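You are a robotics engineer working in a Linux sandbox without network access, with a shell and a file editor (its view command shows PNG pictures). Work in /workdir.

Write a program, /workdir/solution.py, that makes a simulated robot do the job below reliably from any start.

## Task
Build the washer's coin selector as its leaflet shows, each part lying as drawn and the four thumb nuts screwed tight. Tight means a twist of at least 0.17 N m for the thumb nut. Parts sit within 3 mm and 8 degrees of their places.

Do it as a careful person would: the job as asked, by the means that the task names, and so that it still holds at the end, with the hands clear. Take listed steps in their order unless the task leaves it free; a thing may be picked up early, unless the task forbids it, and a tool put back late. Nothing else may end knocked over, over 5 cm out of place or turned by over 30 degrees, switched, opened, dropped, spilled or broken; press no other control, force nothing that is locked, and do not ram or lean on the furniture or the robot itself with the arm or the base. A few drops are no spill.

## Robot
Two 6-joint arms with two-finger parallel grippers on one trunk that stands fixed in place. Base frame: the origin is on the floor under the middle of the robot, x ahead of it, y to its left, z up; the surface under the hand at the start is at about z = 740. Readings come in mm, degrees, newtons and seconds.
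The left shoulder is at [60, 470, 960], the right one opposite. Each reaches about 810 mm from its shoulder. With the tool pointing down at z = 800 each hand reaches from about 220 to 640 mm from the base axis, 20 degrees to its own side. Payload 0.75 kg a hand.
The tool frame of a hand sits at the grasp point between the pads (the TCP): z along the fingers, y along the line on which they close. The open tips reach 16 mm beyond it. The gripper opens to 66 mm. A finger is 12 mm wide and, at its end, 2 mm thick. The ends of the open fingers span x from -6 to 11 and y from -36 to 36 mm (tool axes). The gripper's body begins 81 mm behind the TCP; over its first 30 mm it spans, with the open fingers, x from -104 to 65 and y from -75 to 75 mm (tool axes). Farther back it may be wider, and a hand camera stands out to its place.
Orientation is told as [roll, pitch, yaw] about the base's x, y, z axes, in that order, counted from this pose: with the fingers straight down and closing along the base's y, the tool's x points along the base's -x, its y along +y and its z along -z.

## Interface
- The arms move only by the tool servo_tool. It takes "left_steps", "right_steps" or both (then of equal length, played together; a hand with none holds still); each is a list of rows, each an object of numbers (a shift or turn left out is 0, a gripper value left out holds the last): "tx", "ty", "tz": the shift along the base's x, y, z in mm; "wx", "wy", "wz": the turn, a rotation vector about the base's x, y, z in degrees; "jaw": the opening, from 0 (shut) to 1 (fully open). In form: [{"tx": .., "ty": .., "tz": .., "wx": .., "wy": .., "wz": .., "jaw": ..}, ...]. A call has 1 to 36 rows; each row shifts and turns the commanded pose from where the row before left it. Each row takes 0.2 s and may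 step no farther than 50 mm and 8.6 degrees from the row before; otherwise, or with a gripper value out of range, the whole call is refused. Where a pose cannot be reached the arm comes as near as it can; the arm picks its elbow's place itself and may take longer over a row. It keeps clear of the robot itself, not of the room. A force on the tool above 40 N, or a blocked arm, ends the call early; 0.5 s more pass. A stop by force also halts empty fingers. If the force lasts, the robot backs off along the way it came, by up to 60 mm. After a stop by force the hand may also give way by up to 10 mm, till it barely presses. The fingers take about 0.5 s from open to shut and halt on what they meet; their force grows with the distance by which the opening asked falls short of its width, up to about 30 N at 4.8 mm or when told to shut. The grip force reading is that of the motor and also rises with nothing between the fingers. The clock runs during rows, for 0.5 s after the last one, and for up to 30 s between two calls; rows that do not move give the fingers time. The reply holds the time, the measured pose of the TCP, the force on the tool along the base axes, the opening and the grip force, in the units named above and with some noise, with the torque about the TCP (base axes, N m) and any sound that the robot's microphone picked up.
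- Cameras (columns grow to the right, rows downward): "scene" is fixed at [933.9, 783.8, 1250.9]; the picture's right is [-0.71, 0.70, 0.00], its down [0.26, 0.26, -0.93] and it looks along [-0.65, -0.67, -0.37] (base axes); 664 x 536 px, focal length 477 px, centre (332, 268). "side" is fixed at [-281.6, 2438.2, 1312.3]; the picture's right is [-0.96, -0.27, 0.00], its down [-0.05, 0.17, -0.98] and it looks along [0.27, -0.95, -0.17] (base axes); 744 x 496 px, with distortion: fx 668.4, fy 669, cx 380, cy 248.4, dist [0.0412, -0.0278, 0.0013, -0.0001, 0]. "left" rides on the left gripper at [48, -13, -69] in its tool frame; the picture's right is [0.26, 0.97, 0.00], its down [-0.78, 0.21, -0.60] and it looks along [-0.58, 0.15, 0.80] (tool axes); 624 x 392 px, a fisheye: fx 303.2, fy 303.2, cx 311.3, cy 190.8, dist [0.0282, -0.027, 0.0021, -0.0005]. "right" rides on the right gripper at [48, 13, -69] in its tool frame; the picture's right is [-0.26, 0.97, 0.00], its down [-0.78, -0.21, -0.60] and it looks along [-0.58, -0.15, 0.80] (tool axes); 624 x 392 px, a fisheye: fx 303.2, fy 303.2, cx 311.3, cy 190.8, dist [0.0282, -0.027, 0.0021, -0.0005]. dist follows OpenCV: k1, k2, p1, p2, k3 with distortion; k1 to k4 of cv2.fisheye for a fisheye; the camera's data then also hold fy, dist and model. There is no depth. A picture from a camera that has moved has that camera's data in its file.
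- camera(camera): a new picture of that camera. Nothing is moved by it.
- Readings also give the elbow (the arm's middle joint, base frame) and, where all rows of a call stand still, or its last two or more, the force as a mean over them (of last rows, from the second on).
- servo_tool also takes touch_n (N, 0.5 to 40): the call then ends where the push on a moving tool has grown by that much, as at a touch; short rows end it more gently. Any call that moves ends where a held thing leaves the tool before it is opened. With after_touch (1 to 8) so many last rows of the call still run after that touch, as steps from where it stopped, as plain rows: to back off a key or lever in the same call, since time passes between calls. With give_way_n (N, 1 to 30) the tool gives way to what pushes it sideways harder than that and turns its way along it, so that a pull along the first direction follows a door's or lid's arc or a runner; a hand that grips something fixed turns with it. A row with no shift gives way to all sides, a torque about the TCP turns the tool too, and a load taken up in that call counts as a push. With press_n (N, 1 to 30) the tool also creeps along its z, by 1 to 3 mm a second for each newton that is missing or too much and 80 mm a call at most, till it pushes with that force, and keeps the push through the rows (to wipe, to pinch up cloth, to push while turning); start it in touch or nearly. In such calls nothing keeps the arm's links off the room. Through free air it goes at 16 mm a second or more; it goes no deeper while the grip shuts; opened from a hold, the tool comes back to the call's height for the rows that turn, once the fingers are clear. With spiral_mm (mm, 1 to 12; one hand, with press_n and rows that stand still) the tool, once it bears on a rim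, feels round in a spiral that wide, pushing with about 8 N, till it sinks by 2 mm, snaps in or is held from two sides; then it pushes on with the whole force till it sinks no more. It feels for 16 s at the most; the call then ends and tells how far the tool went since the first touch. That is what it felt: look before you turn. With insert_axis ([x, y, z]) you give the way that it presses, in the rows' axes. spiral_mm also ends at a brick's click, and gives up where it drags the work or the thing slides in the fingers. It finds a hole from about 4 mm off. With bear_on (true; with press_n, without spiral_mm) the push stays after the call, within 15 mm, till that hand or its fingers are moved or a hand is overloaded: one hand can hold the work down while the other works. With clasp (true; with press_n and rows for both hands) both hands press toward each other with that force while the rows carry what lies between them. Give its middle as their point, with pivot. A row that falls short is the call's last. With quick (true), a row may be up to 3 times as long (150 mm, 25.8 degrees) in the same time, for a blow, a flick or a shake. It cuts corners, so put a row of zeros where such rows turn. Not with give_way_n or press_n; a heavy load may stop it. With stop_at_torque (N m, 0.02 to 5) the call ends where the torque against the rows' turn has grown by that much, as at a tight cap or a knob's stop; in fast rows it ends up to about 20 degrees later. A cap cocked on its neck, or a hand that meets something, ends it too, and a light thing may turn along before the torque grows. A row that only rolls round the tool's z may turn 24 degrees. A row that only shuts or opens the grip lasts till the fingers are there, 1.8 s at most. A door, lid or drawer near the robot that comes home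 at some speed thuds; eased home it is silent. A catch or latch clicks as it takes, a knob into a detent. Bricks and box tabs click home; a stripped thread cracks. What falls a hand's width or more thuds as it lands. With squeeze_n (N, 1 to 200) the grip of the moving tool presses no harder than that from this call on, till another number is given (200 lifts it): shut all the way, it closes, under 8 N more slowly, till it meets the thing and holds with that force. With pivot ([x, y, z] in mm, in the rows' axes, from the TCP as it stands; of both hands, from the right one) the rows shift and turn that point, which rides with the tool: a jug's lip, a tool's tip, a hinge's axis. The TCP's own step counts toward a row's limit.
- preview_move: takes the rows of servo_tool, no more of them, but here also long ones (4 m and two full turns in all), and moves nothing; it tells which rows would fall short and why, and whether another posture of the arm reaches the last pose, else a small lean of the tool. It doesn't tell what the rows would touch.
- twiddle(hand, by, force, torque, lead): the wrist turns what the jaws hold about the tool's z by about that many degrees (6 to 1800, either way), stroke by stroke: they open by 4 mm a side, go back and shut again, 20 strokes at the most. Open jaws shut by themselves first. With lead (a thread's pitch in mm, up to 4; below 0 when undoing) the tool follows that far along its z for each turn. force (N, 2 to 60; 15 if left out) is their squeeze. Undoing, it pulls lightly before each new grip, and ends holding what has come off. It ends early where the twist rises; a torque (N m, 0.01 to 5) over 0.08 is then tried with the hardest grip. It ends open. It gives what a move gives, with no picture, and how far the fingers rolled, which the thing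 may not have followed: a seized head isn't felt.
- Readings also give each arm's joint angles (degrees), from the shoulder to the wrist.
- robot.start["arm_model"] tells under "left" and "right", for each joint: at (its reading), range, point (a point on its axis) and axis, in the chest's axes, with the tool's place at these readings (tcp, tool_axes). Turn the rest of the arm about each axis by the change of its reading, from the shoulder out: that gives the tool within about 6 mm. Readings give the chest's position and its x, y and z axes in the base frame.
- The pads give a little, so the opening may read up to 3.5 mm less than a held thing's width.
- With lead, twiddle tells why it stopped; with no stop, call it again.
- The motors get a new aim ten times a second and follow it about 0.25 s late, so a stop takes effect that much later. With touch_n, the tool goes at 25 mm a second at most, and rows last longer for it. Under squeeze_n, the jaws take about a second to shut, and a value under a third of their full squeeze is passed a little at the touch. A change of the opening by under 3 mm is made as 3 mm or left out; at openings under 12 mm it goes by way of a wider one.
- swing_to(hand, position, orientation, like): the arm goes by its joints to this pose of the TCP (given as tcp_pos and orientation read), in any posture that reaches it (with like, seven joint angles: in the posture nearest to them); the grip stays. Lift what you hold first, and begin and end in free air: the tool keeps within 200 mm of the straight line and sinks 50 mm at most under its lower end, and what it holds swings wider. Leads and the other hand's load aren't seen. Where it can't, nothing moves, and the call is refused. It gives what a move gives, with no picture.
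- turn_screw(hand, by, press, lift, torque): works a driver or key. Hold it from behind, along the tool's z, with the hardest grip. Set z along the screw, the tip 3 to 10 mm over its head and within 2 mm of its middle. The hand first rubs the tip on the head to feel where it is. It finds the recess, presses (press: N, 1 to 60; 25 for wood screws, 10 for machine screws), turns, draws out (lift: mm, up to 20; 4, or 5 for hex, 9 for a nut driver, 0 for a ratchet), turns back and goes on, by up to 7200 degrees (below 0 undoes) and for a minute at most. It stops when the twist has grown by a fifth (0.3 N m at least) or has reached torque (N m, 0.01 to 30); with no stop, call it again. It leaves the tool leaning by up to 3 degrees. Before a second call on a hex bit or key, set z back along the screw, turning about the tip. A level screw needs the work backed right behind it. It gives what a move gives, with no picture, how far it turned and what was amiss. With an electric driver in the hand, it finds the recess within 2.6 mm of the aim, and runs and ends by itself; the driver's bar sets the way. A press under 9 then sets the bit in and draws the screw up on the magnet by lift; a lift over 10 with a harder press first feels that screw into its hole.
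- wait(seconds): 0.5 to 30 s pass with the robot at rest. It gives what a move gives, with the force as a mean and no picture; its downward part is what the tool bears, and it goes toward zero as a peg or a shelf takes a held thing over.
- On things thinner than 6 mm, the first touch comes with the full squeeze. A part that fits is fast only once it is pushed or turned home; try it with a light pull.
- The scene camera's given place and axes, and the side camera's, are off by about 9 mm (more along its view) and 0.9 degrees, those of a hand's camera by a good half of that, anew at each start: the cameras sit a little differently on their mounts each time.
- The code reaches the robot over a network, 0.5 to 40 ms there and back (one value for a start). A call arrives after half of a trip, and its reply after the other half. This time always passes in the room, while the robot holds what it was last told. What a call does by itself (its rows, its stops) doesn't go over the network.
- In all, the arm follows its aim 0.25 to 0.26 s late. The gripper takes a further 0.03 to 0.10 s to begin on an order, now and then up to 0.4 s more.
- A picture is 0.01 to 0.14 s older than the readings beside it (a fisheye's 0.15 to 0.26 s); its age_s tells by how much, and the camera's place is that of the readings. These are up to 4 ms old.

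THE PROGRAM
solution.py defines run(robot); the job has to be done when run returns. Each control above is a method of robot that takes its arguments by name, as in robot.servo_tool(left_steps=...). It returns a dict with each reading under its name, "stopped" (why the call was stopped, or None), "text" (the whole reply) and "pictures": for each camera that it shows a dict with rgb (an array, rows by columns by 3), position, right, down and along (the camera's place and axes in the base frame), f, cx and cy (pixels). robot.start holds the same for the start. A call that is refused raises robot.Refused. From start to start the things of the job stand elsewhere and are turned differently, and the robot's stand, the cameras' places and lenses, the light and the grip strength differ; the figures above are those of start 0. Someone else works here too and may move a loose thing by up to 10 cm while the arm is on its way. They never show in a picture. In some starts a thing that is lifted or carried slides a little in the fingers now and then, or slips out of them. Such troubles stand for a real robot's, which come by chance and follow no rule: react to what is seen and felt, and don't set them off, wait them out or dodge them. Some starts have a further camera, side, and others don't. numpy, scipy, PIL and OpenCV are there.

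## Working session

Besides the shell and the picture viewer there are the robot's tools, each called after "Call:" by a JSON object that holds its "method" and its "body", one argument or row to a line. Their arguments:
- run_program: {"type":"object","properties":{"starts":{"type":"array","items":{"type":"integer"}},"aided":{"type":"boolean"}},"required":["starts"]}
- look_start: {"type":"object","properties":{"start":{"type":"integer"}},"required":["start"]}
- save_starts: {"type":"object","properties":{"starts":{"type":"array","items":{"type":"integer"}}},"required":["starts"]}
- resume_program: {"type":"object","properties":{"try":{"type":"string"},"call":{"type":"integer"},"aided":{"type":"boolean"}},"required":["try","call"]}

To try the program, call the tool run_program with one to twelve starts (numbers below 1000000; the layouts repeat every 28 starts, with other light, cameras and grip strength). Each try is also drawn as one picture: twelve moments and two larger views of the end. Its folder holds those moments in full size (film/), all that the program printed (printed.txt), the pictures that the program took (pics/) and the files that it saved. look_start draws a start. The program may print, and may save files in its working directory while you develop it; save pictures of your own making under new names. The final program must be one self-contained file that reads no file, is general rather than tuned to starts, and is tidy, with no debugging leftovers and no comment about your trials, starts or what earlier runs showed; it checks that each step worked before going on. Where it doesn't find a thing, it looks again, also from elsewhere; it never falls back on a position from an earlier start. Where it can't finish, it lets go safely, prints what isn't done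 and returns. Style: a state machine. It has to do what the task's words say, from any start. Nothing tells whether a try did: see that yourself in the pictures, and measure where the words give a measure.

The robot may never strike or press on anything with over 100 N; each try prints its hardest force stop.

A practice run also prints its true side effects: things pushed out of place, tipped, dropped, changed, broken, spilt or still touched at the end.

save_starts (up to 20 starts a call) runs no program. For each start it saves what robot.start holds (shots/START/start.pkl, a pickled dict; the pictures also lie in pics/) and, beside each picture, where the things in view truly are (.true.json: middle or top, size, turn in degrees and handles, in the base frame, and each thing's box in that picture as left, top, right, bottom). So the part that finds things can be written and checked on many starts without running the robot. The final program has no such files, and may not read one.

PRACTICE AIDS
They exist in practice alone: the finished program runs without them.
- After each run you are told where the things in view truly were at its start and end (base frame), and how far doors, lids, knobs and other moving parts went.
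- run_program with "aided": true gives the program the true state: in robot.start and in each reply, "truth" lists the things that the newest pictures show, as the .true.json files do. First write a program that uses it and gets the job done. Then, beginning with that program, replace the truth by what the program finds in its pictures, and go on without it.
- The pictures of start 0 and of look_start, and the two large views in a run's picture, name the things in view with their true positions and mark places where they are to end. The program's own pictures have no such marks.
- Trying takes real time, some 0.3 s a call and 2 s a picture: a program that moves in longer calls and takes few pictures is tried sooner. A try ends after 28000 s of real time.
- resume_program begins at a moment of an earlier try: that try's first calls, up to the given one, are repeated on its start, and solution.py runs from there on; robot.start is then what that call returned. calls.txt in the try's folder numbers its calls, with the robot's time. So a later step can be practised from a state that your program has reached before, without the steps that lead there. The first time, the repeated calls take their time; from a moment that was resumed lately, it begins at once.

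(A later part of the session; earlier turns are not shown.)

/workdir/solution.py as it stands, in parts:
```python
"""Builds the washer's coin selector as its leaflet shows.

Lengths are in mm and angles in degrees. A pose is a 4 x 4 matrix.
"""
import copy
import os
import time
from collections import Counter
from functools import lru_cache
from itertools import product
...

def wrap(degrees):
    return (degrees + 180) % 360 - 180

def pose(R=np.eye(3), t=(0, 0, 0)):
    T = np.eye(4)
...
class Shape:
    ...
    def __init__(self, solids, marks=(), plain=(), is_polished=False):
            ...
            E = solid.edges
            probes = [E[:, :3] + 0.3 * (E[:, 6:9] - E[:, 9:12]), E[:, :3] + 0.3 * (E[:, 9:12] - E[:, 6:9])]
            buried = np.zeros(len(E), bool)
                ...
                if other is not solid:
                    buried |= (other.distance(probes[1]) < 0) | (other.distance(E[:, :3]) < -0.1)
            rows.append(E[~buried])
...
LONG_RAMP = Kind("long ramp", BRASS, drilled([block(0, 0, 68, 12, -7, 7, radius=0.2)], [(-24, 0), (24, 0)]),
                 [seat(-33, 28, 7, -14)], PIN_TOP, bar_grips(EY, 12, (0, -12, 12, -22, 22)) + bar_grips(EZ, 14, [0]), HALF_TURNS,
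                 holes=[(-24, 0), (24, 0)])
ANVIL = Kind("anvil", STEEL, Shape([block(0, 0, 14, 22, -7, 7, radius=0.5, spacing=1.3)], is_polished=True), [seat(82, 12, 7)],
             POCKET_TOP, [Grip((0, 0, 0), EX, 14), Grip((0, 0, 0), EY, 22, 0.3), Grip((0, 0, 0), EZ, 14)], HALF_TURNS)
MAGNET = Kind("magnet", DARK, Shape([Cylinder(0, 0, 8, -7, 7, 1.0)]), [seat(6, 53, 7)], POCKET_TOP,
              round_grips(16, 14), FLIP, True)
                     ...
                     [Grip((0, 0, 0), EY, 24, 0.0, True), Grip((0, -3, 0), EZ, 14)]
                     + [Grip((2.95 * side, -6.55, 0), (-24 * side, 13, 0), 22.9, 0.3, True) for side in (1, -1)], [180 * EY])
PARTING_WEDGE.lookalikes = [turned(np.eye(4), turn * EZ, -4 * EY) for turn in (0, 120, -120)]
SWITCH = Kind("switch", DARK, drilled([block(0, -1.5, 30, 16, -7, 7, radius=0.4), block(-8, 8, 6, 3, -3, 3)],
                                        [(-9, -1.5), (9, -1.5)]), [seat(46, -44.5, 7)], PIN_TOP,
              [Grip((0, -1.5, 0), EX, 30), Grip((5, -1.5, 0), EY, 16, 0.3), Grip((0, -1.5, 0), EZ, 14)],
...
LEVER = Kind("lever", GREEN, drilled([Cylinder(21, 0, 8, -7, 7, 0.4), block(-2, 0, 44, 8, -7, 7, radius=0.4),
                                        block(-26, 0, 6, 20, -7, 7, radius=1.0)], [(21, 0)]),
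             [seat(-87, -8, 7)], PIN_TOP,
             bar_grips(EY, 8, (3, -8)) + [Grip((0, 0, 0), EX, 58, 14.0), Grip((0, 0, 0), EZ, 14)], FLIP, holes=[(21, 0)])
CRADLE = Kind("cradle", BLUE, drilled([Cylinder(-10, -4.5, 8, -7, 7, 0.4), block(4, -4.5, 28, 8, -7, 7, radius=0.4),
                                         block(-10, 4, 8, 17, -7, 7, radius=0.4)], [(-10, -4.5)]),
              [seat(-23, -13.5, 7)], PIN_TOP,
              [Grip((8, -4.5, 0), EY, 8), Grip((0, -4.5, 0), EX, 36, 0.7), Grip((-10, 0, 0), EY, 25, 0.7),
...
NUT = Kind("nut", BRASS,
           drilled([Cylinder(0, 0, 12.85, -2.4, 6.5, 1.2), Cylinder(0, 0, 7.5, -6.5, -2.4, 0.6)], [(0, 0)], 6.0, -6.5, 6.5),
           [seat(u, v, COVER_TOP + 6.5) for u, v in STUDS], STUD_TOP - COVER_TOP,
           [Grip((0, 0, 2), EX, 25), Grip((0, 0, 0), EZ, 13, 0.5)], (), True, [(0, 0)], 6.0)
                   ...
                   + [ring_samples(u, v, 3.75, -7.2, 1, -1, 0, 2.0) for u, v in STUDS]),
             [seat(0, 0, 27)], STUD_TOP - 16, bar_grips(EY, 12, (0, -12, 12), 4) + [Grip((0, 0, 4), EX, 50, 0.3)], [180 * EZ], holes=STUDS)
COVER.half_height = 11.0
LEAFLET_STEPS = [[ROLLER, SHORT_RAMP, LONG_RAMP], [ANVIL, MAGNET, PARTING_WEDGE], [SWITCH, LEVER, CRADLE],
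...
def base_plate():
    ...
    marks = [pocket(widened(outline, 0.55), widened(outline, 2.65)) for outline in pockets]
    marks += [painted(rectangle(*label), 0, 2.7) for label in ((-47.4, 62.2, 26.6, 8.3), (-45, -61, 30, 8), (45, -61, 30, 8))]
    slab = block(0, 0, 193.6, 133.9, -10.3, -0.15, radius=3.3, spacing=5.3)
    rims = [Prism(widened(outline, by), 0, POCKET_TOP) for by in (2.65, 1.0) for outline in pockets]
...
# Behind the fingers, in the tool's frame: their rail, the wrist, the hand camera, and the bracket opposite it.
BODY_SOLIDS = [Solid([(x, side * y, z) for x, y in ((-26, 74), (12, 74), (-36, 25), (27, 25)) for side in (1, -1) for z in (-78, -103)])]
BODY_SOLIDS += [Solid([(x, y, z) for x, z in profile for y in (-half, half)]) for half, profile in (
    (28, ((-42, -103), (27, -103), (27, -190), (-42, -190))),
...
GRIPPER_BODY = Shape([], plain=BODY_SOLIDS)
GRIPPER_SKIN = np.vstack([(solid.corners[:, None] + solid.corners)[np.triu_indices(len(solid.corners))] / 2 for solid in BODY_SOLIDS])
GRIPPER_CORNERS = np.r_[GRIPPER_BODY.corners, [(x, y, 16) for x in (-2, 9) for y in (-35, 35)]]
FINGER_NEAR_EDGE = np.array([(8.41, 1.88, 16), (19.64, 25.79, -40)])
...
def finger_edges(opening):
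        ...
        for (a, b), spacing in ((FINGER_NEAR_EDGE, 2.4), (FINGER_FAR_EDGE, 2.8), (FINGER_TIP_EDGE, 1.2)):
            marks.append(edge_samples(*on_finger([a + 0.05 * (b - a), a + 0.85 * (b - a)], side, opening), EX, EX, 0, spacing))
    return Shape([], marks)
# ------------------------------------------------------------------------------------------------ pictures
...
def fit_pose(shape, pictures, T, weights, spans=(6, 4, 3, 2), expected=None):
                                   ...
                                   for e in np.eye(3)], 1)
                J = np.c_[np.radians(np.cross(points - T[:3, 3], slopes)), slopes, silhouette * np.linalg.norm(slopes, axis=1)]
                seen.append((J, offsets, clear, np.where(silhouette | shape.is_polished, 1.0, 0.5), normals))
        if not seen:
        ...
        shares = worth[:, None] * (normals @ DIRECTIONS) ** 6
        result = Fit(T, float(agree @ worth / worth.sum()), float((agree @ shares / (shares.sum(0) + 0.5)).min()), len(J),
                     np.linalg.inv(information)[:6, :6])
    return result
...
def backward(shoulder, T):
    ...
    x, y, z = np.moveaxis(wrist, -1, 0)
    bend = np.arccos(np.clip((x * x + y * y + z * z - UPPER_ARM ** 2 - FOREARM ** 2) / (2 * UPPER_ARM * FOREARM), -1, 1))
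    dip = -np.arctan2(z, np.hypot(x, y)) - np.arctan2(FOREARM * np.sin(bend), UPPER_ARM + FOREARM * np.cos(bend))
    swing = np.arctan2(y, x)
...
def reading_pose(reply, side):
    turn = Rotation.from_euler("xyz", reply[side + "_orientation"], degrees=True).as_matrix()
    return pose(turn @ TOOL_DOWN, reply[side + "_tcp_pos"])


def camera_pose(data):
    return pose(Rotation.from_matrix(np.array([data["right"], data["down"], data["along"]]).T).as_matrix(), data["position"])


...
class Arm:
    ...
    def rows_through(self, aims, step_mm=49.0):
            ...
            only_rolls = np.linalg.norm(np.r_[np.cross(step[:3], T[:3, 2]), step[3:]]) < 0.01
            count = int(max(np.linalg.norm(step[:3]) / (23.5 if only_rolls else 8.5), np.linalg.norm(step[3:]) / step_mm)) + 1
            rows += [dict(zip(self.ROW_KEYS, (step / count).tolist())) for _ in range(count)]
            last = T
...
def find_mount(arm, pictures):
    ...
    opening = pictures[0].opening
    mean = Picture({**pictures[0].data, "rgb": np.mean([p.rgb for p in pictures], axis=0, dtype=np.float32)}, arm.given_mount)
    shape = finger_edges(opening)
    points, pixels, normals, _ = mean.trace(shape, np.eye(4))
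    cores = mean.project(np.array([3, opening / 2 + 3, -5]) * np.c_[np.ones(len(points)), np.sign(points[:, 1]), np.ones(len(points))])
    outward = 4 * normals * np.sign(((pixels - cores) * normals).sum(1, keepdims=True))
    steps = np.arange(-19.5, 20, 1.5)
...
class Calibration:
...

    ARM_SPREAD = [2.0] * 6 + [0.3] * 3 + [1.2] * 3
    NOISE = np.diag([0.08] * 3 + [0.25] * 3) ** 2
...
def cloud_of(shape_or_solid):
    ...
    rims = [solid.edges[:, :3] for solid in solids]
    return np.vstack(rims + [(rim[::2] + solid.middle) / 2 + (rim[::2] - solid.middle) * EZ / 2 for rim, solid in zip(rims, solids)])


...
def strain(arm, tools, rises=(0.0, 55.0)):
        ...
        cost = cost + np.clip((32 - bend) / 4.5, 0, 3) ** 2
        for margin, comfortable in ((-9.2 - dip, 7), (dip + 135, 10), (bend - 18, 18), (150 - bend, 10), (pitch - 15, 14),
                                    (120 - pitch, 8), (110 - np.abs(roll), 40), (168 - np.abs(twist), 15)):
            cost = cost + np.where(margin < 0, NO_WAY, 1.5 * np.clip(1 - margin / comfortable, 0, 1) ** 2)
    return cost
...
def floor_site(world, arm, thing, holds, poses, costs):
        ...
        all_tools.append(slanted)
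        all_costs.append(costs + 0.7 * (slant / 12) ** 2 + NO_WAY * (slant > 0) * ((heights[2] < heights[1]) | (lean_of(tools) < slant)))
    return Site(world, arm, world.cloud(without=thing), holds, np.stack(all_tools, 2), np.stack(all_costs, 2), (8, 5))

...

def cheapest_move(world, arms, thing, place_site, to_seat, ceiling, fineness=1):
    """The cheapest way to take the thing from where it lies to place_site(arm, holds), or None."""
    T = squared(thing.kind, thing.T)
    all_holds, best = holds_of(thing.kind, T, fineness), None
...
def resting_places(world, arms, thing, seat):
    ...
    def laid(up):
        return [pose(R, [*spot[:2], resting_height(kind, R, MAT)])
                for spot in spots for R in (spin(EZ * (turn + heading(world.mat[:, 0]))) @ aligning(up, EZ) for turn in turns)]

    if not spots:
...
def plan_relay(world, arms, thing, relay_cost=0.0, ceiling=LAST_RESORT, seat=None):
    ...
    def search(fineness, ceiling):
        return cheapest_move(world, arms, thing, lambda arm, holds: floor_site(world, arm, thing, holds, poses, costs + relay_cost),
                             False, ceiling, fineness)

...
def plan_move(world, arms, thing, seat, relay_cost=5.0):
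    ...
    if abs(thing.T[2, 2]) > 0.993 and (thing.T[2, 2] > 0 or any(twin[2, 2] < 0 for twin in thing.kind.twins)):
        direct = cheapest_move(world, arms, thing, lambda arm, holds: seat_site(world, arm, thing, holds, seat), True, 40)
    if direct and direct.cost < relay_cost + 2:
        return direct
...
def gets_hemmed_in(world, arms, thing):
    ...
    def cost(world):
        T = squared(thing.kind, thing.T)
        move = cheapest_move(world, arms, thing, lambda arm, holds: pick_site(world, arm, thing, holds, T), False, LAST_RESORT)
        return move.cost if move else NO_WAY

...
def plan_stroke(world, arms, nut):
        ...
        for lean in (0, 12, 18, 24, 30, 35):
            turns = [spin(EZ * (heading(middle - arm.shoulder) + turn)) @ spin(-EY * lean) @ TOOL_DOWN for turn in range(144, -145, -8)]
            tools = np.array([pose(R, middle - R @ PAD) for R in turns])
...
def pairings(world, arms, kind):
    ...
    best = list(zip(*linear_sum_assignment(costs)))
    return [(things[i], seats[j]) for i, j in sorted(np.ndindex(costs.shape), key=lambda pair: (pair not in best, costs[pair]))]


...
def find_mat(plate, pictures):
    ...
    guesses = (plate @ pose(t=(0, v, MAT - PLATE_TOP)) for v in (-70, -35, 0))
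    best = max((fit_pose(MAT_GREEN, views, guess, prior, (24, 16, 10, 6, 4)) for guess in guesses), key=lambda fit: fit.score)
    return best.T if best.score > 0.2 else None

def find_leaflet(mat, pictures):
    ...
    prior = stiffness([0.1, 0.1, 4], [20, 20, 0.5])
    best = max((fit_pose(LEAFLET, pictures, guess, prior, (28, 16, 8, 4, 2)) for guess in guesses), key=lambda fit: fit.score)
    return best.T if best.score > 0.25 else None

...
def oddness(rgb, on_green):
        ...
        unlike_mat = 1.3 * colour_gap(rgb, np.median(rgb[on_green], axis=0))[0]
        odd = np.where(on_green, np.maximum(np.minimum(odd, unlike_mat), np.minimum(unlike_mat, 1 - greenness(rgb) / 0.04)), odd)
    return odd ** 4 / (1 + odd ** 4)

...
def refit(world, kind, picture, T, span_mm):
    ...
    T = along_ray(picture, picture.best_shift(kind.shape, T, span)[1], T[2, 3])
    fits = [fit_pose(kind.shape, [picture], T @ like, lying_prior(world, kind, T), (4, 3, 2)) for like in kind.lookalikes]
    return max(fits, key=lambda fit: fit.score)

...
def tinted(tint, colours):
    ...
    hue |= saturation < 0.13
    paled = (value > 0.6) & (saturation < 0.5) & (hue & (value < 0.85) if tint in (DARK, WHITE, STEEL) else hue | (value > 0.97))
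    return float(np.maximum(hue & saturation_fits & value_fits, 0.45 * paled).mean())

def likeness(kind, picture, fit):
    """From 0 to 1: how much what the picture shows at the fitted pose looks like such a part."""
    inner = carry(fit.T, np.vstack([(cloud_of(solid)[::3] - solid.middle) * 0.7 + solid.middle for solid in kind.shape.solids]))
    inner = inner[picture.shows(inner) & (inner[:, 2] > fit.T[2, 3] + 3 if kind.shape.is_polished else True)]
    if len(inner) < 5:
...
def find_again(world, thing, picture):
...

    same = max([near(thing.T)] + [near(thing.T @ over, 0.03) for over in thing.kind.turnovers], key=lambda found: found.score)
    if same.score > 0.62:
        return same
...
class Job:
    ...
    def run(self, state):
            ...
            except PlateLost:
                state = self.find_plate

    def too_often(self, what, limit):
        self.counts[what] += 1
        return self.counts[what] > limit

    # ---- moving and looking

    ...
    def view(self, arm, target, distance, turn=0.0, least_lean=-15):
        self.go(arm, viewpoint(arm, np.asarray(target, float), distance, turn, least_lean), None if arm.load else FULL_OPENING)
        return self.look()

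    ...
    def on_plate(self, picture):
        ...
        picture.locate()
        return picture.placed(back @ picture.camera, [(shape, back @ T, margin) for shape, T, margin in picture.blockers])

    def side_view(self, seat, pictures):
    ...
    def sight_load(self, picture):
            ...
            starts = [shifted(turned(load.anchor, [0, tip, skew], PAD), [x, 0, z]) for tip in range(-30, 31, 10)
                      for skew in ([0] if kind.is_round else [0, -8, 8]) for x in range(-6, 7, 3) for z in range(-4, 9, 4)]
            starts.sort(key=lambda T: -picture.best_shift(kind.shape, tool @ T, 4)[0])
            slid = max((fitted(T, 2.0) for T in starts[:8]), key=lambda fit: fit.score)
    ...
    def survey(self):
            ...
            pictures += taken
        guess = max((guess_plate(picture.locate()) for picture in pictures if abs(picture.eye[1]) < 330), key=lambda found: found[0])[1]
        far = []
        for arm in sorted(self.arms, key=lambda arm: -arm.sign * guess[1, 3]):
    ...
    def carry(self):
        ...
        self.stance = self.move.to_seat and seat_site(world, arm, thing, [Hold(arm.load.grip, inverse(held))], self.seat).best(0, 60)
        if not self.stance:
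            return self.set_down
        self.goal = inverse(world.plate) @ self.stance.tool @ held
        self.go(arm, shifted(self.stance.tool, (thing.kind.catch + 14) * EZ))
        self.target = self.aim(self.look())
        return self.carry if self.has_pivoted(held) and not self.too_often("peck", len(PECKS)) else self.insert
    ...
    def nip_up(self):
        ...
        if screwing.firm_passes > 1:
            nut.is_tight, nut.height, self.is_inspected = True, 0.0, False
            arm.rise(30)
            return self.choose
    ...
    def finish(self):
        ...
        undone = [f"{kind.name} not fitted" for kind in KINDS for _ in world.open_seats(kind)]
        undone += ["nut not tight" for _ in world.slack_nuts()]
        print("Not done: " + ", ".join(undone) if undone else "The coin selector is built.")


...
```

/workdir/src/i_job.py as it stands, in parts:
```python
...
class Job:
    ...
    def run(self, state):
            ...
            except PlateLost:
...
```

```bash
cd /workdir; ls runs | tail -30; df -h . | tail -1; nproc
```

```text
034_start18
034_start2
034_start20
034_start23
034_start24
035_start23
036_start28
036_start29
036_start31
036_start32
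036_start33
036_start34
036_start35
036_start36
036_start37
036_start38
036_start53
036_start54
037_start30
037_start39
037_start41
037_start42
037_start43
037_start44
037_start47
037_start49
037_start50
037_start59
037_start63
037_start65
/dev/vda        252G   15G   67G  19% /
2
```

```bash
cd /workdir && cp solution.py /tmp/before.py && cat > e5.py <<'EOF'
from ed import *
# ---- pure re-wrapping (the syntax tree stays the same)
sub('b','''[seat(-33, 28, 7, -14)], PIN_TOP, bar_grips(EY, 12, (0, -12, 12, -22, 22)) + bar_grips(EZ, 14, [0]), HALF_TURNS,
                 holes=''','''[seat(-33, 28, 7, -14)], PIN_TOP, bar_grips(EY, 12, (0, -12, 12, -22, 22)) + bar_grips(EZ, 14, [0]),
                 HALF_TURNS, holes=''')
sub('b','''is_polished=True), [seat(82, 12, 7)],
             POCKET_TOP, [Grip''','''is_polished=True),
             [seat(82, 12, 7)], POCKET_TOP,
             [Grip''')
sub('b','''for side in (1, -1)], [180 * EY])''','''for side in (1, -1)],
                     [180 * EY])''')
sub('b','''Grip((0, 0, 0), EZ, 14)], FLIP, holes=[(21, 0)])''','''Grip((0, 0, 0), EZ, 14)], FLIP,
             holes=[(21, 0)])''')
sub('b','''-6.5, -2.4, 0.6)], [(0, 0)], 6.0, -6.5, 6.5),''','''-6.5, -2.4, 0.6)],
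                   [(0, 0)], 6.0, -6.5, 6.5),''')
sub('b','''EX, 50, 0.3)], [180 * EZ], holes=STUDS)''','''EX, 50, 0.3)],
             [180 * EZ], holes=STUDS)''')
sub('b','''0, 2.7) for label in ((-47.4''','''0, 2.7)
              for label in ((-47.4''')
sub('b','''(27, 25)) for side in (1, -1) for z in (-78, -103)])]''','''(27, 25))
                      for side in (1, -1) for z in (-78, -103)])]''')
sub('b','''/ 2 for solid in BODY_SOLIDS])''','''/ 2
                          for solid in BODY_SOLIDS])''')
sub('b','''side, opening), EX, EX, 0, spacing))''','''side, opening),
                                      EX, EX, 0, spacing))''')
sub('b','''drilled([block(0, -1.5, 30, 16, -7, 7, radius=0.4), block(-8, 8, 6, 3, -3, 3)],
                                        [''','''drilled([block(0, -1.5, 30, 16, -7, 7, radius=0.4), block(-8, 8, 6, 3, -3, 3)],
                                      [''')
sub('b','''
                                        block(-26, 0, 6, 20''','''
                                      block(-26, 0, 6, 20''')
sub('b','''
                                         block(-10, 4, 8, 17''','''
                                       block(-10, 4, 8, 17''')
sub('c','''slopes)), slopes, silhouette * np''','''slopes)), slopes,
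                          silhouette * np''')
sub('c','''.min()), len(J),
                     np.linalg.inv''','''.min()),
                     len(J), np.linalg.inv''')
sub('d','''np.clip((x * x + y * y + z * z - UPPER_ARM ** 2 - FOREARM ** 2) / (2''','''np.clip((x * x + y * y + z * z - UPPER_ARM ** 2 - FOREARM ** 2)
                             / (2''')
sub('d','''.T).as_matrix(), data["position"])''','''.T).as_matrix(),
                data["position"])''')
sub('d','''else 8.5), np.linalg.norm(step[3:]) / step_mm)) + 1''','''else 8.5),
                            np.linalg.norm(step[3:]) / step_mm)) + 1''')
sub('e','''dtype=np.float32)}, arm.given_mount)''','''dtype=np.float32)},
                   arm.given_mount)''')
sub('e','''-5]) * np.c_[np.ones''','''-5])
                         * np.c_[np.ones''')
sub('f','''* EZ / 2 for rim, solid in zip''','''* EZ / 2
                             for rim, solid in zip''')
sub('g','''(150 - bend, 10), (pitch - 15, 14),
                                    (120 - pitch, 8), (110 - np.abs(roll), 40), (168''','''(150 - bend, 10),
                                    (pitch - 15, 14), (120 - pitch, 8), (110 - np.abs(roll), 40),
                                    (168''')
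sub('g','''(slant / 12) ** 2 + NO_WAY''','''(slant / 12) ** 2
                         + NO_WAY''')
sub('g','''MAT)])
                for spot in spots for R in''','''MAT)]) for spot in spots
                for R in''')
sub('g','''cheapest_move(world, arms, thing, lambda arm, holds: floor_site(world, arm, thing, holds, poses, costs + relay_cost),
''','''cheapest_move(world, arms, thing,
                             lambda arm, holds: floor_site(world, arm, thing, holds, poses, costs + relay_cost),
''')
sub('g','''seat_site(world, arm, thing, holds, seat), True, 40)''','''seat_site(world, arm, thing, holds, seat),
                               True, 40)''')
sub('g','''pick_site(world, arm, thing, holds, T), False, LAST_RESORT)''','''pick_site(world, arm, thing, holds, T),
                             False, LAST_RESORT)''')
sub('g','''@ TOOL_DOWN for turn in range(144''','''@ TOOL_DOWN
                     for turn in range(144''')
sub('g','''[(things[i], seats[j]) for i, j in sorted''','''[(things[i], seats[j])
            for i, j in sorted''')
sub('h','''(24, 16, 10, 6, 4)) for guess in guesses), key''','''(24, 16, 10, 6, 4)) for guess in guesses),
               key''')
sub('h','''(28, 16, 8, 4, 2)) for guess in guesses), key''','''(28, 16, 8, 4, 2)) for guess in guesses),
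               key''')
sub('h','''1 - greenness(rgb) / 0.04)), odd)''','''1 - greenness(rgb) / 0.04)),
                       odd)''')
sub('h','''(4, 3, 2)) for like in kind.lookalikes]''','''(4, 3, 2))
            for like in kind.lookalikes]''')
sub('h','''(saturation < 0.5) & (hue & (value < 0.85) if tint in (DARK, WHITE, STEEL) else hue''','''(saturation < 0.5) & (hue & (value < 0.85) if tint in (DARK, WHITE, STEEL)
                                                  else hue''')
sub('h','''* 0.7 + solid.middle for solid in kind''','''* 0.7 + solid.middle
                                    for solid in kind''')
sub('h','''for over in thing.kind.turnovers], key''','''for over in thing.kind.turnovers],
               key''')
sub('i','''least_lean), None if arm.load''','''least_lean),
                None if arm.load''')
sub('i','''picture.placed(back @ picture.camera, [(shape''','''picture.placed(back @ picture.camera,
                              [(shape''')
sub('i','''[0, -8, 8]) for x in range(-6, 7, 3)''','''[0, -8, 8])
                      for x in range(-6, 7, 3)''')
sub('i','''abs(picture.eye[1]) < 330), key''','''abs(picture.eye[1]) < 330),
                    key''')
EOF
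python3 e5.py && python3 build.py final && python3 - <<'EOF'
import ast
print(ast.dump(ast.parse(open('/tmp/before.py').read()))==ast.dump(ast.parse(open('/workdir/solution.py').read())))
EOF
awk 'length>120 {print FILENAME":"FNR": "$0}' src/*.py | grep -v '#D$'
```

```text
2508 lines
True
src/b_models.py:57: WHITE, STEEL, DARK = [(-90, 270), (0, 0.38), (0.45, 1)], [(-90, 45), (0, 0.8), (0.15, 1)], [(-90, 115), (0, 0.55), (0, 0.6)]
src/d_arm.py:80:         self.camera, self.blockers = self.tool @ self.arm.mount, [(fingers(round(self.opening)), self.tool, 1.0), *others]
src/e_calibration.py:88:         self.information = self.prior = np.diag(np.array([0.05, 0.05, 20, 100, 100, 1.0] + self.ARM_SPREAD * len(arms)) ** -2)
src/e_calibration.py:113:             J[:, first:first + 12] = lever(seen[:3, 3] - flange[:3, 3]) @ np.c_[slopes, np.kron(np.eye(2), flange[:3, :3])]
src/f_world.py:36:     return np.stack(np.meshgrid(np.linspace(-width / 2, width / 2, 25), np.linspace(-depth / 2, depth / 2, 18), [z]), -1).reshape(-1, 3)
src/f_world.py:166:         clouds = (carry(self.pose_of(thing), body_cloud(thing.kind) if thing.seat is None else cloud_of(thing.kind.shape))
src/h_finding.py:53:         odd = np.where(on_green, np.maximum(np.minimum(odd, unlike_mat), np.minimum(unlike_mat, 1 - greenness(rgb) / 0.04)),
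src/h_finding.py:65:     fixed = [(shape, T, 3.0) for shape, T in world.walls()] + [(BATTENS, world.mat, 3.0), (PLATE_BLOCK, world.plate, 4.0)]
src/h_finding.py:99:         return [(floor, level) for floor in ((PLATE_TOP + 16, PLATE_TOP + STUD_TOP - 2) if world.plate_depth(place) > 0 else (MAT + 14, MAT))]
src/h_finding.py:217:     starts, prior = [(shifted(seat, rise * EZ), 0.04 * (rise <= kind.short_of_seat)) for rise in rises], stiffness(3, 2.5)
src/i_job.py:70:         arm.travel(*(ways[0] if self.world.mat is None else max(ways, key=lambda stops: min(round(gap(stops)), 15))), opening=opening)
src/i_job.py:199:         world.leaflet = find_leaflet(world.mat, [picture for picture in pictures[-len(far):] if abs(picture.eye[1]) < 300])
src/i_job.py:272:                 self.move = plan_move(world, self.arms, self.thing, self.seat, 5.0 * (1 + self.counts["relay", id(self.seat)]))
src/i_job.py:388:         self.stance = self.move.to_seat and seat_site(world, arm, thing, [Hold(arm.load.grip, inverse(held))], self.seat).best(0, 60)
src/i_job.py:405:         below = pose(part[:3, :3], [*part[:2, 3], resting_height(thing.kind, part[:3, :3], float(world.floor(part[:3, 3])))])
src/i_job.py:406:         self.stance = self.stance or Stance((thing.T if self.counts["lay"] < 3 else below) @ hold.tool, hold.grip.width + 8, 0.0)
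```

```bash
cd /workdir && cat > e6.py <<'EOF'
from ed import *
sub('a','''"""Builds the washer's coin selector as its leaflet shows.

Lengths are''','''"""Builds the washer's coin selector as its leaflet shows.

The hand cameras survey the bench, and everything is found by fitting models of its edges to their pictures. The base
plate also serves to calibrate the arms. Part by part, in the leaflet's order, the planner picks an arm and a hold;
a part that is toppled or cannot go straight to its seat is first laid down anew on the mat. Each part is lined up
over its seat by sight and checked there from several sides. The nuts are turned down in strokes and nipped up until
the wrist reads their twist. The state machine that runs all this is the class Job, at the end of the file.

Lengths are''')
between('a','def wrap(','def pose(','')
sub('a','''probes = [E[:, :3] + 0.3 * (E[:, 6:9] - E[:, 9:12]), E[:, :3] + 0.3 * (E[:, 9:12] - E[:, 6:9])]''','''probes = E[:, :3] + 0.3 * (E[:, 9:12] - E[:, 6:9])''')
sub('a','other.distance(probes[1])','other.distance(probes)')
sub('b','''WHITE, STEEL, DARK = [(-90, 270), (0, 0.38), (0.45, 1)], [(-90, 45), (0, 0.8), (0.15, 1)], [(-90, 115), (0, 0.55), (0, 0.6)]
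''','''WHITE, DARK = [(-90, 270), (0, 0.38), (0.45, 1)], [(-90, 115), (0, 0.55), (0, 0.6)]
STEEL = [(-90, 45), (0, 0.8), (0.15, 1)]
''')
sub('d','''        self.camera, self.blockers = self.tool @ self.arm.mount, [(fingers''','''        self.camera = self.tool @ self.arm.mount
        self.blockers = [(fingers''')
sub('e','''        self.information = self.prior = np.diag(np.array([0.05, 0.05, 20, 100, 100, 1.0] + self.ARM_SPREAD * len(arms)) ** -2)''',
'''        self.information = self.prior = np.diag(np.array(self.PLATE_SPREAD + self.ARM_SPREAD * len(arms)) ** -2)''')
sub('e','''    ARM_SPREAD = [''','''    PLATE_SPREAD = [0.05, 0.05, 20, 100, 100, 1.0]
    ARM_SPREAD = [''')
sub('e','''            J[:, first:first + 12] = lever(seen[:3, 3] - flange[:3, 3]) @ np.c_[slopes, np.kron(np.eye(2), flange[:3, :3])]''',
'''            at_flange = np.c_[slopes, np.kron(np.eye(2), flange[:3, :3])]
            J[:, first:first + 12] = lever(seen[:3, 3] - flange[:3, 3]) @ at_flange''')
sub('f','''    return np.stack(np.meshgrid(np.linspace(-width / 2, width / 2, 25), np.linspace(-depth / 2, depth / 2, 18), [z]), -1).reshape(-1, 3)''',
'''    us, vs = np.linspace(-width / 2, width / 2, 25), np.linspace(-depth / 2, depth / 2, 18)
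    return np.stack(np.meshgrid(us, vs, [z]), -1).reshape(-1, 3)''')
sub('f','''carry(self.pose_of(thing), body_cloud(thing.kind) if thing.seat is None else''','''carry(self.pose_of(thing),
                        body_cloud(thing.kind) if thing.seat is None else''')
sub('h','''        odd = np.where(on_green, np.maximum(np.minimum(odd, unlike_mat), np.minimum(unlike_mat, 1 - greenness(rgb) / 0.04)),
                       odd)''','''        not_green = np.minimum(unlike_mat, 1 - greenness(rgb) / 0.04)
        odd = np.where(on_green, np.maximum(np.minimum(odd, unlike_mat), not_green), odd)''')
sub('h','''world.walls()] + [(BATTENS, world.mat, 3.0)''','''world.walls()]
    fixed += [(BATTENS, world.mat, 3.0)''')
sub('h','''        return [(floor, level) for floor in ((PLATE_TOP + 16, PLATE_TOP + STUD_TOP - 2) if world.plate_depth(place) > 0 else (MAT + 14, MAT))]''',
'''        floors = (PLATE_TOP + 16, PLATE_TOP + STUD_TOP - 2) if world.plate_depth(place) > 0 else (MAT + 14, MAT)
        return [(floor, level) for floor in floors]''')
sub('h','''    starts, prior = [(shifted(seat, rise * EZ), 0.04 * (rise <= kind.short_of_seat)) for rise in rises], stiffness(3, 2.5)''',
'''    starts = [(shifted(seat, rise * EZ), 0.04 * (rise <= kind.short_of_seat)) for rise in rises]
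    prior = stiffness(3, 2.5)''')
sub('i','''        arm.travel(*(ways[0] if self.world.mat is None else max(ways, key=lambda stops: min(round(gap(stops)), 15))), opening=opening)''',
'''        way = ways[0] if self.world.mat is None else max(ways, key=lambda stops: min(round(gap(stops)), 15))
        arm.travel(*way, opening=opening)''')
sub('i','''        world.leaflet = find_leaflet(world.mat, [picture for picture in pictures[-len(far):] if abs(picture.eye[1]) < 300])''',
'''        world.leaflet = find_leaflet(world.mat, [picture for picture in far if abs(picture.eye[1]) < 300])''')
sub('i','''                self.move = plan_move(world, self.arms, self.thing, self.seat, 5.0 * (1 + self.counts["relay", id(self.seat)]))''',
'''                relay_cost = 5.0 * (1 + self.counts["relay", id(self.seat)])
                self.move = plan_move(world, self.arms, self.thing, self.seat, relay_cost)''')
sub('i','''        self.stance = self.move.to_seat and seat_site(world, arm, thing, [Hold(arm.load.grip, inverse(held))], self.seat).best(0, 60)''',
'''        hold = Hold(arm.load.grip, inverse(held))
        self.stance = self.move.to_seat and seat_site(world, arm, thing, [hold], self.seat).best(0, 60)''')
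sub('i','''        below = pose(part[:3, :3], [*part[:2, 3], resting_height(thing.kind, part[:3, :3], float(world.floor(part[:3, 3])))])
        self.stance = self.stance or Stance((thing.T if self.counts["lay"] < 3 else below) @ hold.tool, hold.grip.width + 8, 0.0)
''','''        if not self.stance:
            height = resting_height(thing.kind, part[:3, :3], float(world.floor(part[:3, 3])))
            place = thing.T if self.counts["lay"] < 3 else pose(part[:3, :3], [*part[:2, 3], height])
            self.stance = Stance(place @ hold.tool, hold.grip.width + 8, 0.0)
''')
# ---- the run loop, and what the operator is told
sub('i','''                note("hindered", error)  #D
                state = self.hindered
''','''                print(f"A move was stopped: {error}")
                state = self.hindered
''')
sub('i','''                state = self.find_plate

''','''                state = self.find_plate
            except (ArithmeticError, LookupError, ValueError) as error:
                note(__import__("traceback").format_exc())  #D
                print(f"A step could not be worked out: {error!r}")
                state = self.hindered

''')
sub('i','''        note("! slipped")  #D
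''','''        note("! slipped")  #D
        print(f"The {self.thing.kind.name} has slipped out of the fingers.")
''')
sub('i','''        note("! not home")  #D
''','''        note("! not home")  #D
        print(f"The {thing.kind.name} does not sit in its place and is fitted again.")
''')
sub('i','''            nut.is_tight, nut.height, self.is_inspected = True, 0.0, False
''','''            print(f"A nut is tight: it has taken a twist of {sorted(twists)[-2]:.2f} N m.")
            nut.is_tight, nut.height, self.is_inspected = True, 0.0, False
''')
sub('i','''for _ in world.slack_nuts()]
''','''for _ in world.slack_nuts()]
        undone += [f"{thing.kind.name} not checked" for thing in self.doubts]
''')
EOF
python3 e6.py && cat > build.py <<'EOF'
import glob,sys,re
src='\n\n\n'.join(open(f).read().strip('\n') for f in sorted(glob.glob('/workdir/src/*.py')))+'\n'
if sys.argv[1:]==['final']: src=''.join(l for l in src.splitlines(True) if not l.rstrip().endswith('#D'))
else: src+=''.join('\n\n'+open(f).read() for f in sys.argv[1:])+open('/workdir/harness.py').read()
compile(src,'solution.py','exec');open('/workdir/solution.py','w').write(src);print(len(src.splitlines()),'lines')
EOF
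python3 build.py final; awk 'length>120' solution.py; grep -n "wrap(" solution.py; grep -n -i "note(\|keep(\|#D\|checkpoint" solution.py; python3 -m pyflakes solution.py 2>&1 | head; python3 - <<'EOF'
import re
s=open('/workdir/solution.py').read()
print([s[:m.start()].count('\n') for m in re.finditer('\n{4,}',s)])
EOF
diff <(python3 -c "import ast;print(ast.unparse(ast.parse(open('/tmp/before.py').read())))") <(python3 -c "import ast;print(ast.unparse(ast.parse(open('/workdir/solution.py').read())))") | cut -c1-200
```

```text
2530 lines
python3.13: No module named pyflakes
[]
2a3,8
> The hand cameras survey the bench, and everything is found by fitting models of its edges to their pictures. The base
> plate also serves to calibrate the arms. Part by part, in the leaflet's order, the planner picks an arm and a hold;
> a part that is toppled or cannot go straight to its seat is first laid down anew on the mat. Each part is lined up
> over its seat by sight and checked there from several sides. The nuts are turned down in strokes and nipped up until
> the wrist reads their twist. The state machine that runs all this is the class Job, at the end of the file.
> 
38,40d43
< def wrap(degrees):
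<     return (degrees + 180) % 360 - 180
< 
174c177
<             probes = [E[:, :3] + 0.3 * (E[:, 6:9] - E[:, 9:12]), E[:, :3] + 0.3 * (E[:, 9:12] - E[:, 6:9])]
---
>             probes = E[:, :3] + 0.3 * (E[:, 9:12] - E[:, 6:9])
178c181
<                     buried |= (other.distance(probes[1]) < 0) | (other.distance(E[:, :3]) < -0.1)
---
>                     buried |= (other.distance(probes) < 0) | (other.distance(E[:, :3]) < -0.1)
257c260,261
< WHITE, STEEL, DARK = ([(-90, 270), (0, 0.38), (0.45, 1)], [(-90, 45), (0, 0.8), (0.15, 1)], [(-90, 115), (0, 0.55), (0, 0.6)])
---
> WHITE, DARK = ([(-90, 270), (0, 0.38), (0.45, 1)], [(-90, 115), (0, 0.55), (0, 0.6)])
> STEEL = [(-90, 45), (0, 0.8), (0.15, 1)]
576c580,581
<         self.camera, self.blockers = (self.tool @ self.arm.mount, [(fingers(round(self.opening)), self.tool, 1.0), *others])
---
>         self.camera = self.tool @ self.arm.mount
>         self.blockers = [(fingers(round(self.opening)), self.tool, 1.0), *others]
857a863
>     PLATE_SPREAD = [0.05, 0.05, 20, 100, 100, 1.0]
865c871
<         self.information = self.prior = np.diag(np.array([0.05, 0.05, 20, 100, 100, 1.0] + self.ARM_SPREAD * len(arms)) ** (-2))
---
>         self.information = self.prior = np.diag(np.array(self.PLATE_SPREAD + self.ARM_SPREAD * len(arms)) ** (-2))
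889c895,896
<             J[:, first:first + 12] = lever(seen[:3, 3] - flange[:3, 3]) @ np.c_[slopes, np.kron(np.eye(2), flange[:3, :3])]
---
>             at_flange = np.c_[slopes, np.kron(np.eye(2), flange[:3, :3])]
>             J[:, first:first + 12] = lever(seen[:3, 3] - flange[:3, 3]) @ at_flange
926c933,934
<     return np.stack(np.meshgrid(np.linspace(-width / 2, width / 2, 25), np.linspace(-depth / 2, depth / 2, 18), [z]), -1).reshape(-1, 3)
---
>     us, vs = (np.linspace(-width / 2, width / 2, 25), np.linspace(-depth / 2, depth / 2, 18))
>     return np.stack(np.meshgrid(us, vs, [z]), -1).reshape(-1, 3)
1443c1451,1452
<         odd = np.where(on_green, np.maximum(np.minimum(odd, unlike_mat), np.minimum(unlike_mat, 1 - greenness(rgb) / 0.04)), odd)
---
>         not_green = np.minimum(unlike_mat, 1 - greenness(rgb) / 0.04)
>         odd = np.where(on_green, np.maximum(np.minimum(odd, unlike_mat), not_green), odd)
1453c1462,1463
<     fixed = [(shape, T, 3.0) for shape, T in world.walls()] + [(BATTENS, world.mat, 3.0), (PLATE_BLOCK, world.plate, 4.0)]
---
>     fixed = [(shape, T, 3.0) for shape, T in world.walls()]
>     fixed += [(BATTENS, world.mat, 3.0), (PLATE_BLOCK, world.plate, 4.0)]
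1484c1494,1495
<         return [(floor, level) for floor in ((PLATE_TOP + 16, PLATE_TOP + STUD_TOP - 2) if world.plate_depth(place) > 0 else (MAT + 14, MAT))]
---
>         floors = (PLATE_TOP + 16, PLATE_TOP + STUD_TOP - 2) if world.plate_depth(place) > 0 else (MAT + 14, MAT)
>         return [(floor, level) for floor in floors]
1588c1599,1600
<     starts, prior = ([(shifted(seat, rise * EZ), 0.04 * (rise <= kind.short_of_seat)) for rise in rises], stiffness(3, 2.5))
---
>     starts = [(shifted(seat, rise * EZ), 0.04 * (rise <= kind.short_of_seat)) for rise in rises]
>     prior = stiffness(3, 2.5)
1673a1686
>                 print(f'A move was stopped: {error}')
1676a1690,1692
>             except (ArithmeticError, LookupError, ValueError) as error:
>                 print(f'A step could not be worked out: {error!r}')
>                 state = self.hindered
1695c1711,1712
<         arm.travel(*(ways[0] if self.world.mat is None else max(ways, key=lambda stops: min(round(gap(stops)), 15))), opening=opening)
---
>         way = ways[0] if self.world.mat is None else max(ways, key=lambda stops: min(round(gap(stops)), 15))
>         arm.travel(*way, opening=opening)
1810c1827
<         world.leaflet = find_leaflet(world.mat, [picture for picture in pictures[-len(far):] if abs(picture.eye[1]) < 300])
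---
>         world.leaflet = find_leaflet(world.mat, [picture for picture in far if abs(picture.eye[1]) < 300])
1879c1896,1897
<                 self.move = plan_move(world, self.arms, self.thing, self.seat, 5.0 * (1 + self.counts['relay', id(self.seat)]))
---
>                 relay_cost = 5.0 * (1 + self.counts['relay', id(self.seat)])
>                 self.move = plan_move(world, self.arms, self.thing, self.seat, relay_cost)
1984c2002,2003
<         self.stance = self.move.to_seat and seat_site(world, arm, thing, [Hold(arm.load.grip, inverse(held))], self.seat).best(0, 60)
---
>         hold = Hold(arm.load.grip, inverse(held))
>         self.stance = self.move.to_seat and seat_site(world, arm, thing, [hold], self.seat).best(0, 60)
2001,2002c2020,2023
<         below = pose(part[:3, :3], [*part[:2, 3], resting_height(thing.kind, part[:3, :3], float(world.floor(part[:3, 3])))])
<         self.stance = self.stance or Stance((thing.T if self.counts['lay'] < 3 else below) @ hold.tool, hold.grip.width + 8, 0.0)
---
>         if not self.stance:
>             height = resting_height(thing.kind, part[:3, :3], float(world.floor(part[:3, 3])))
>             place = thing.T if self.counts['lay'] < 3 else pose(part[:3, :3], [*part[:2, 3], height])
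>             self.stance = Stance(place @ hold.tool, hold.grip.width + 8, 0.0)
2078a2100
>         print(f'The {thing.kind.name} does not sit in its place and is fitted again.')
2159a2182
>             print(f'A nut is tight: it has taken a twist of {sorted(twists)[-2]:.2f} N m.')
2172a2196
>         print(f'The {self.thing.kind.name} has slipped out of the fingers.')
2203a2228
>         undone += [f'{thing.kind.name} not checked' for thing in self.doubts]
```

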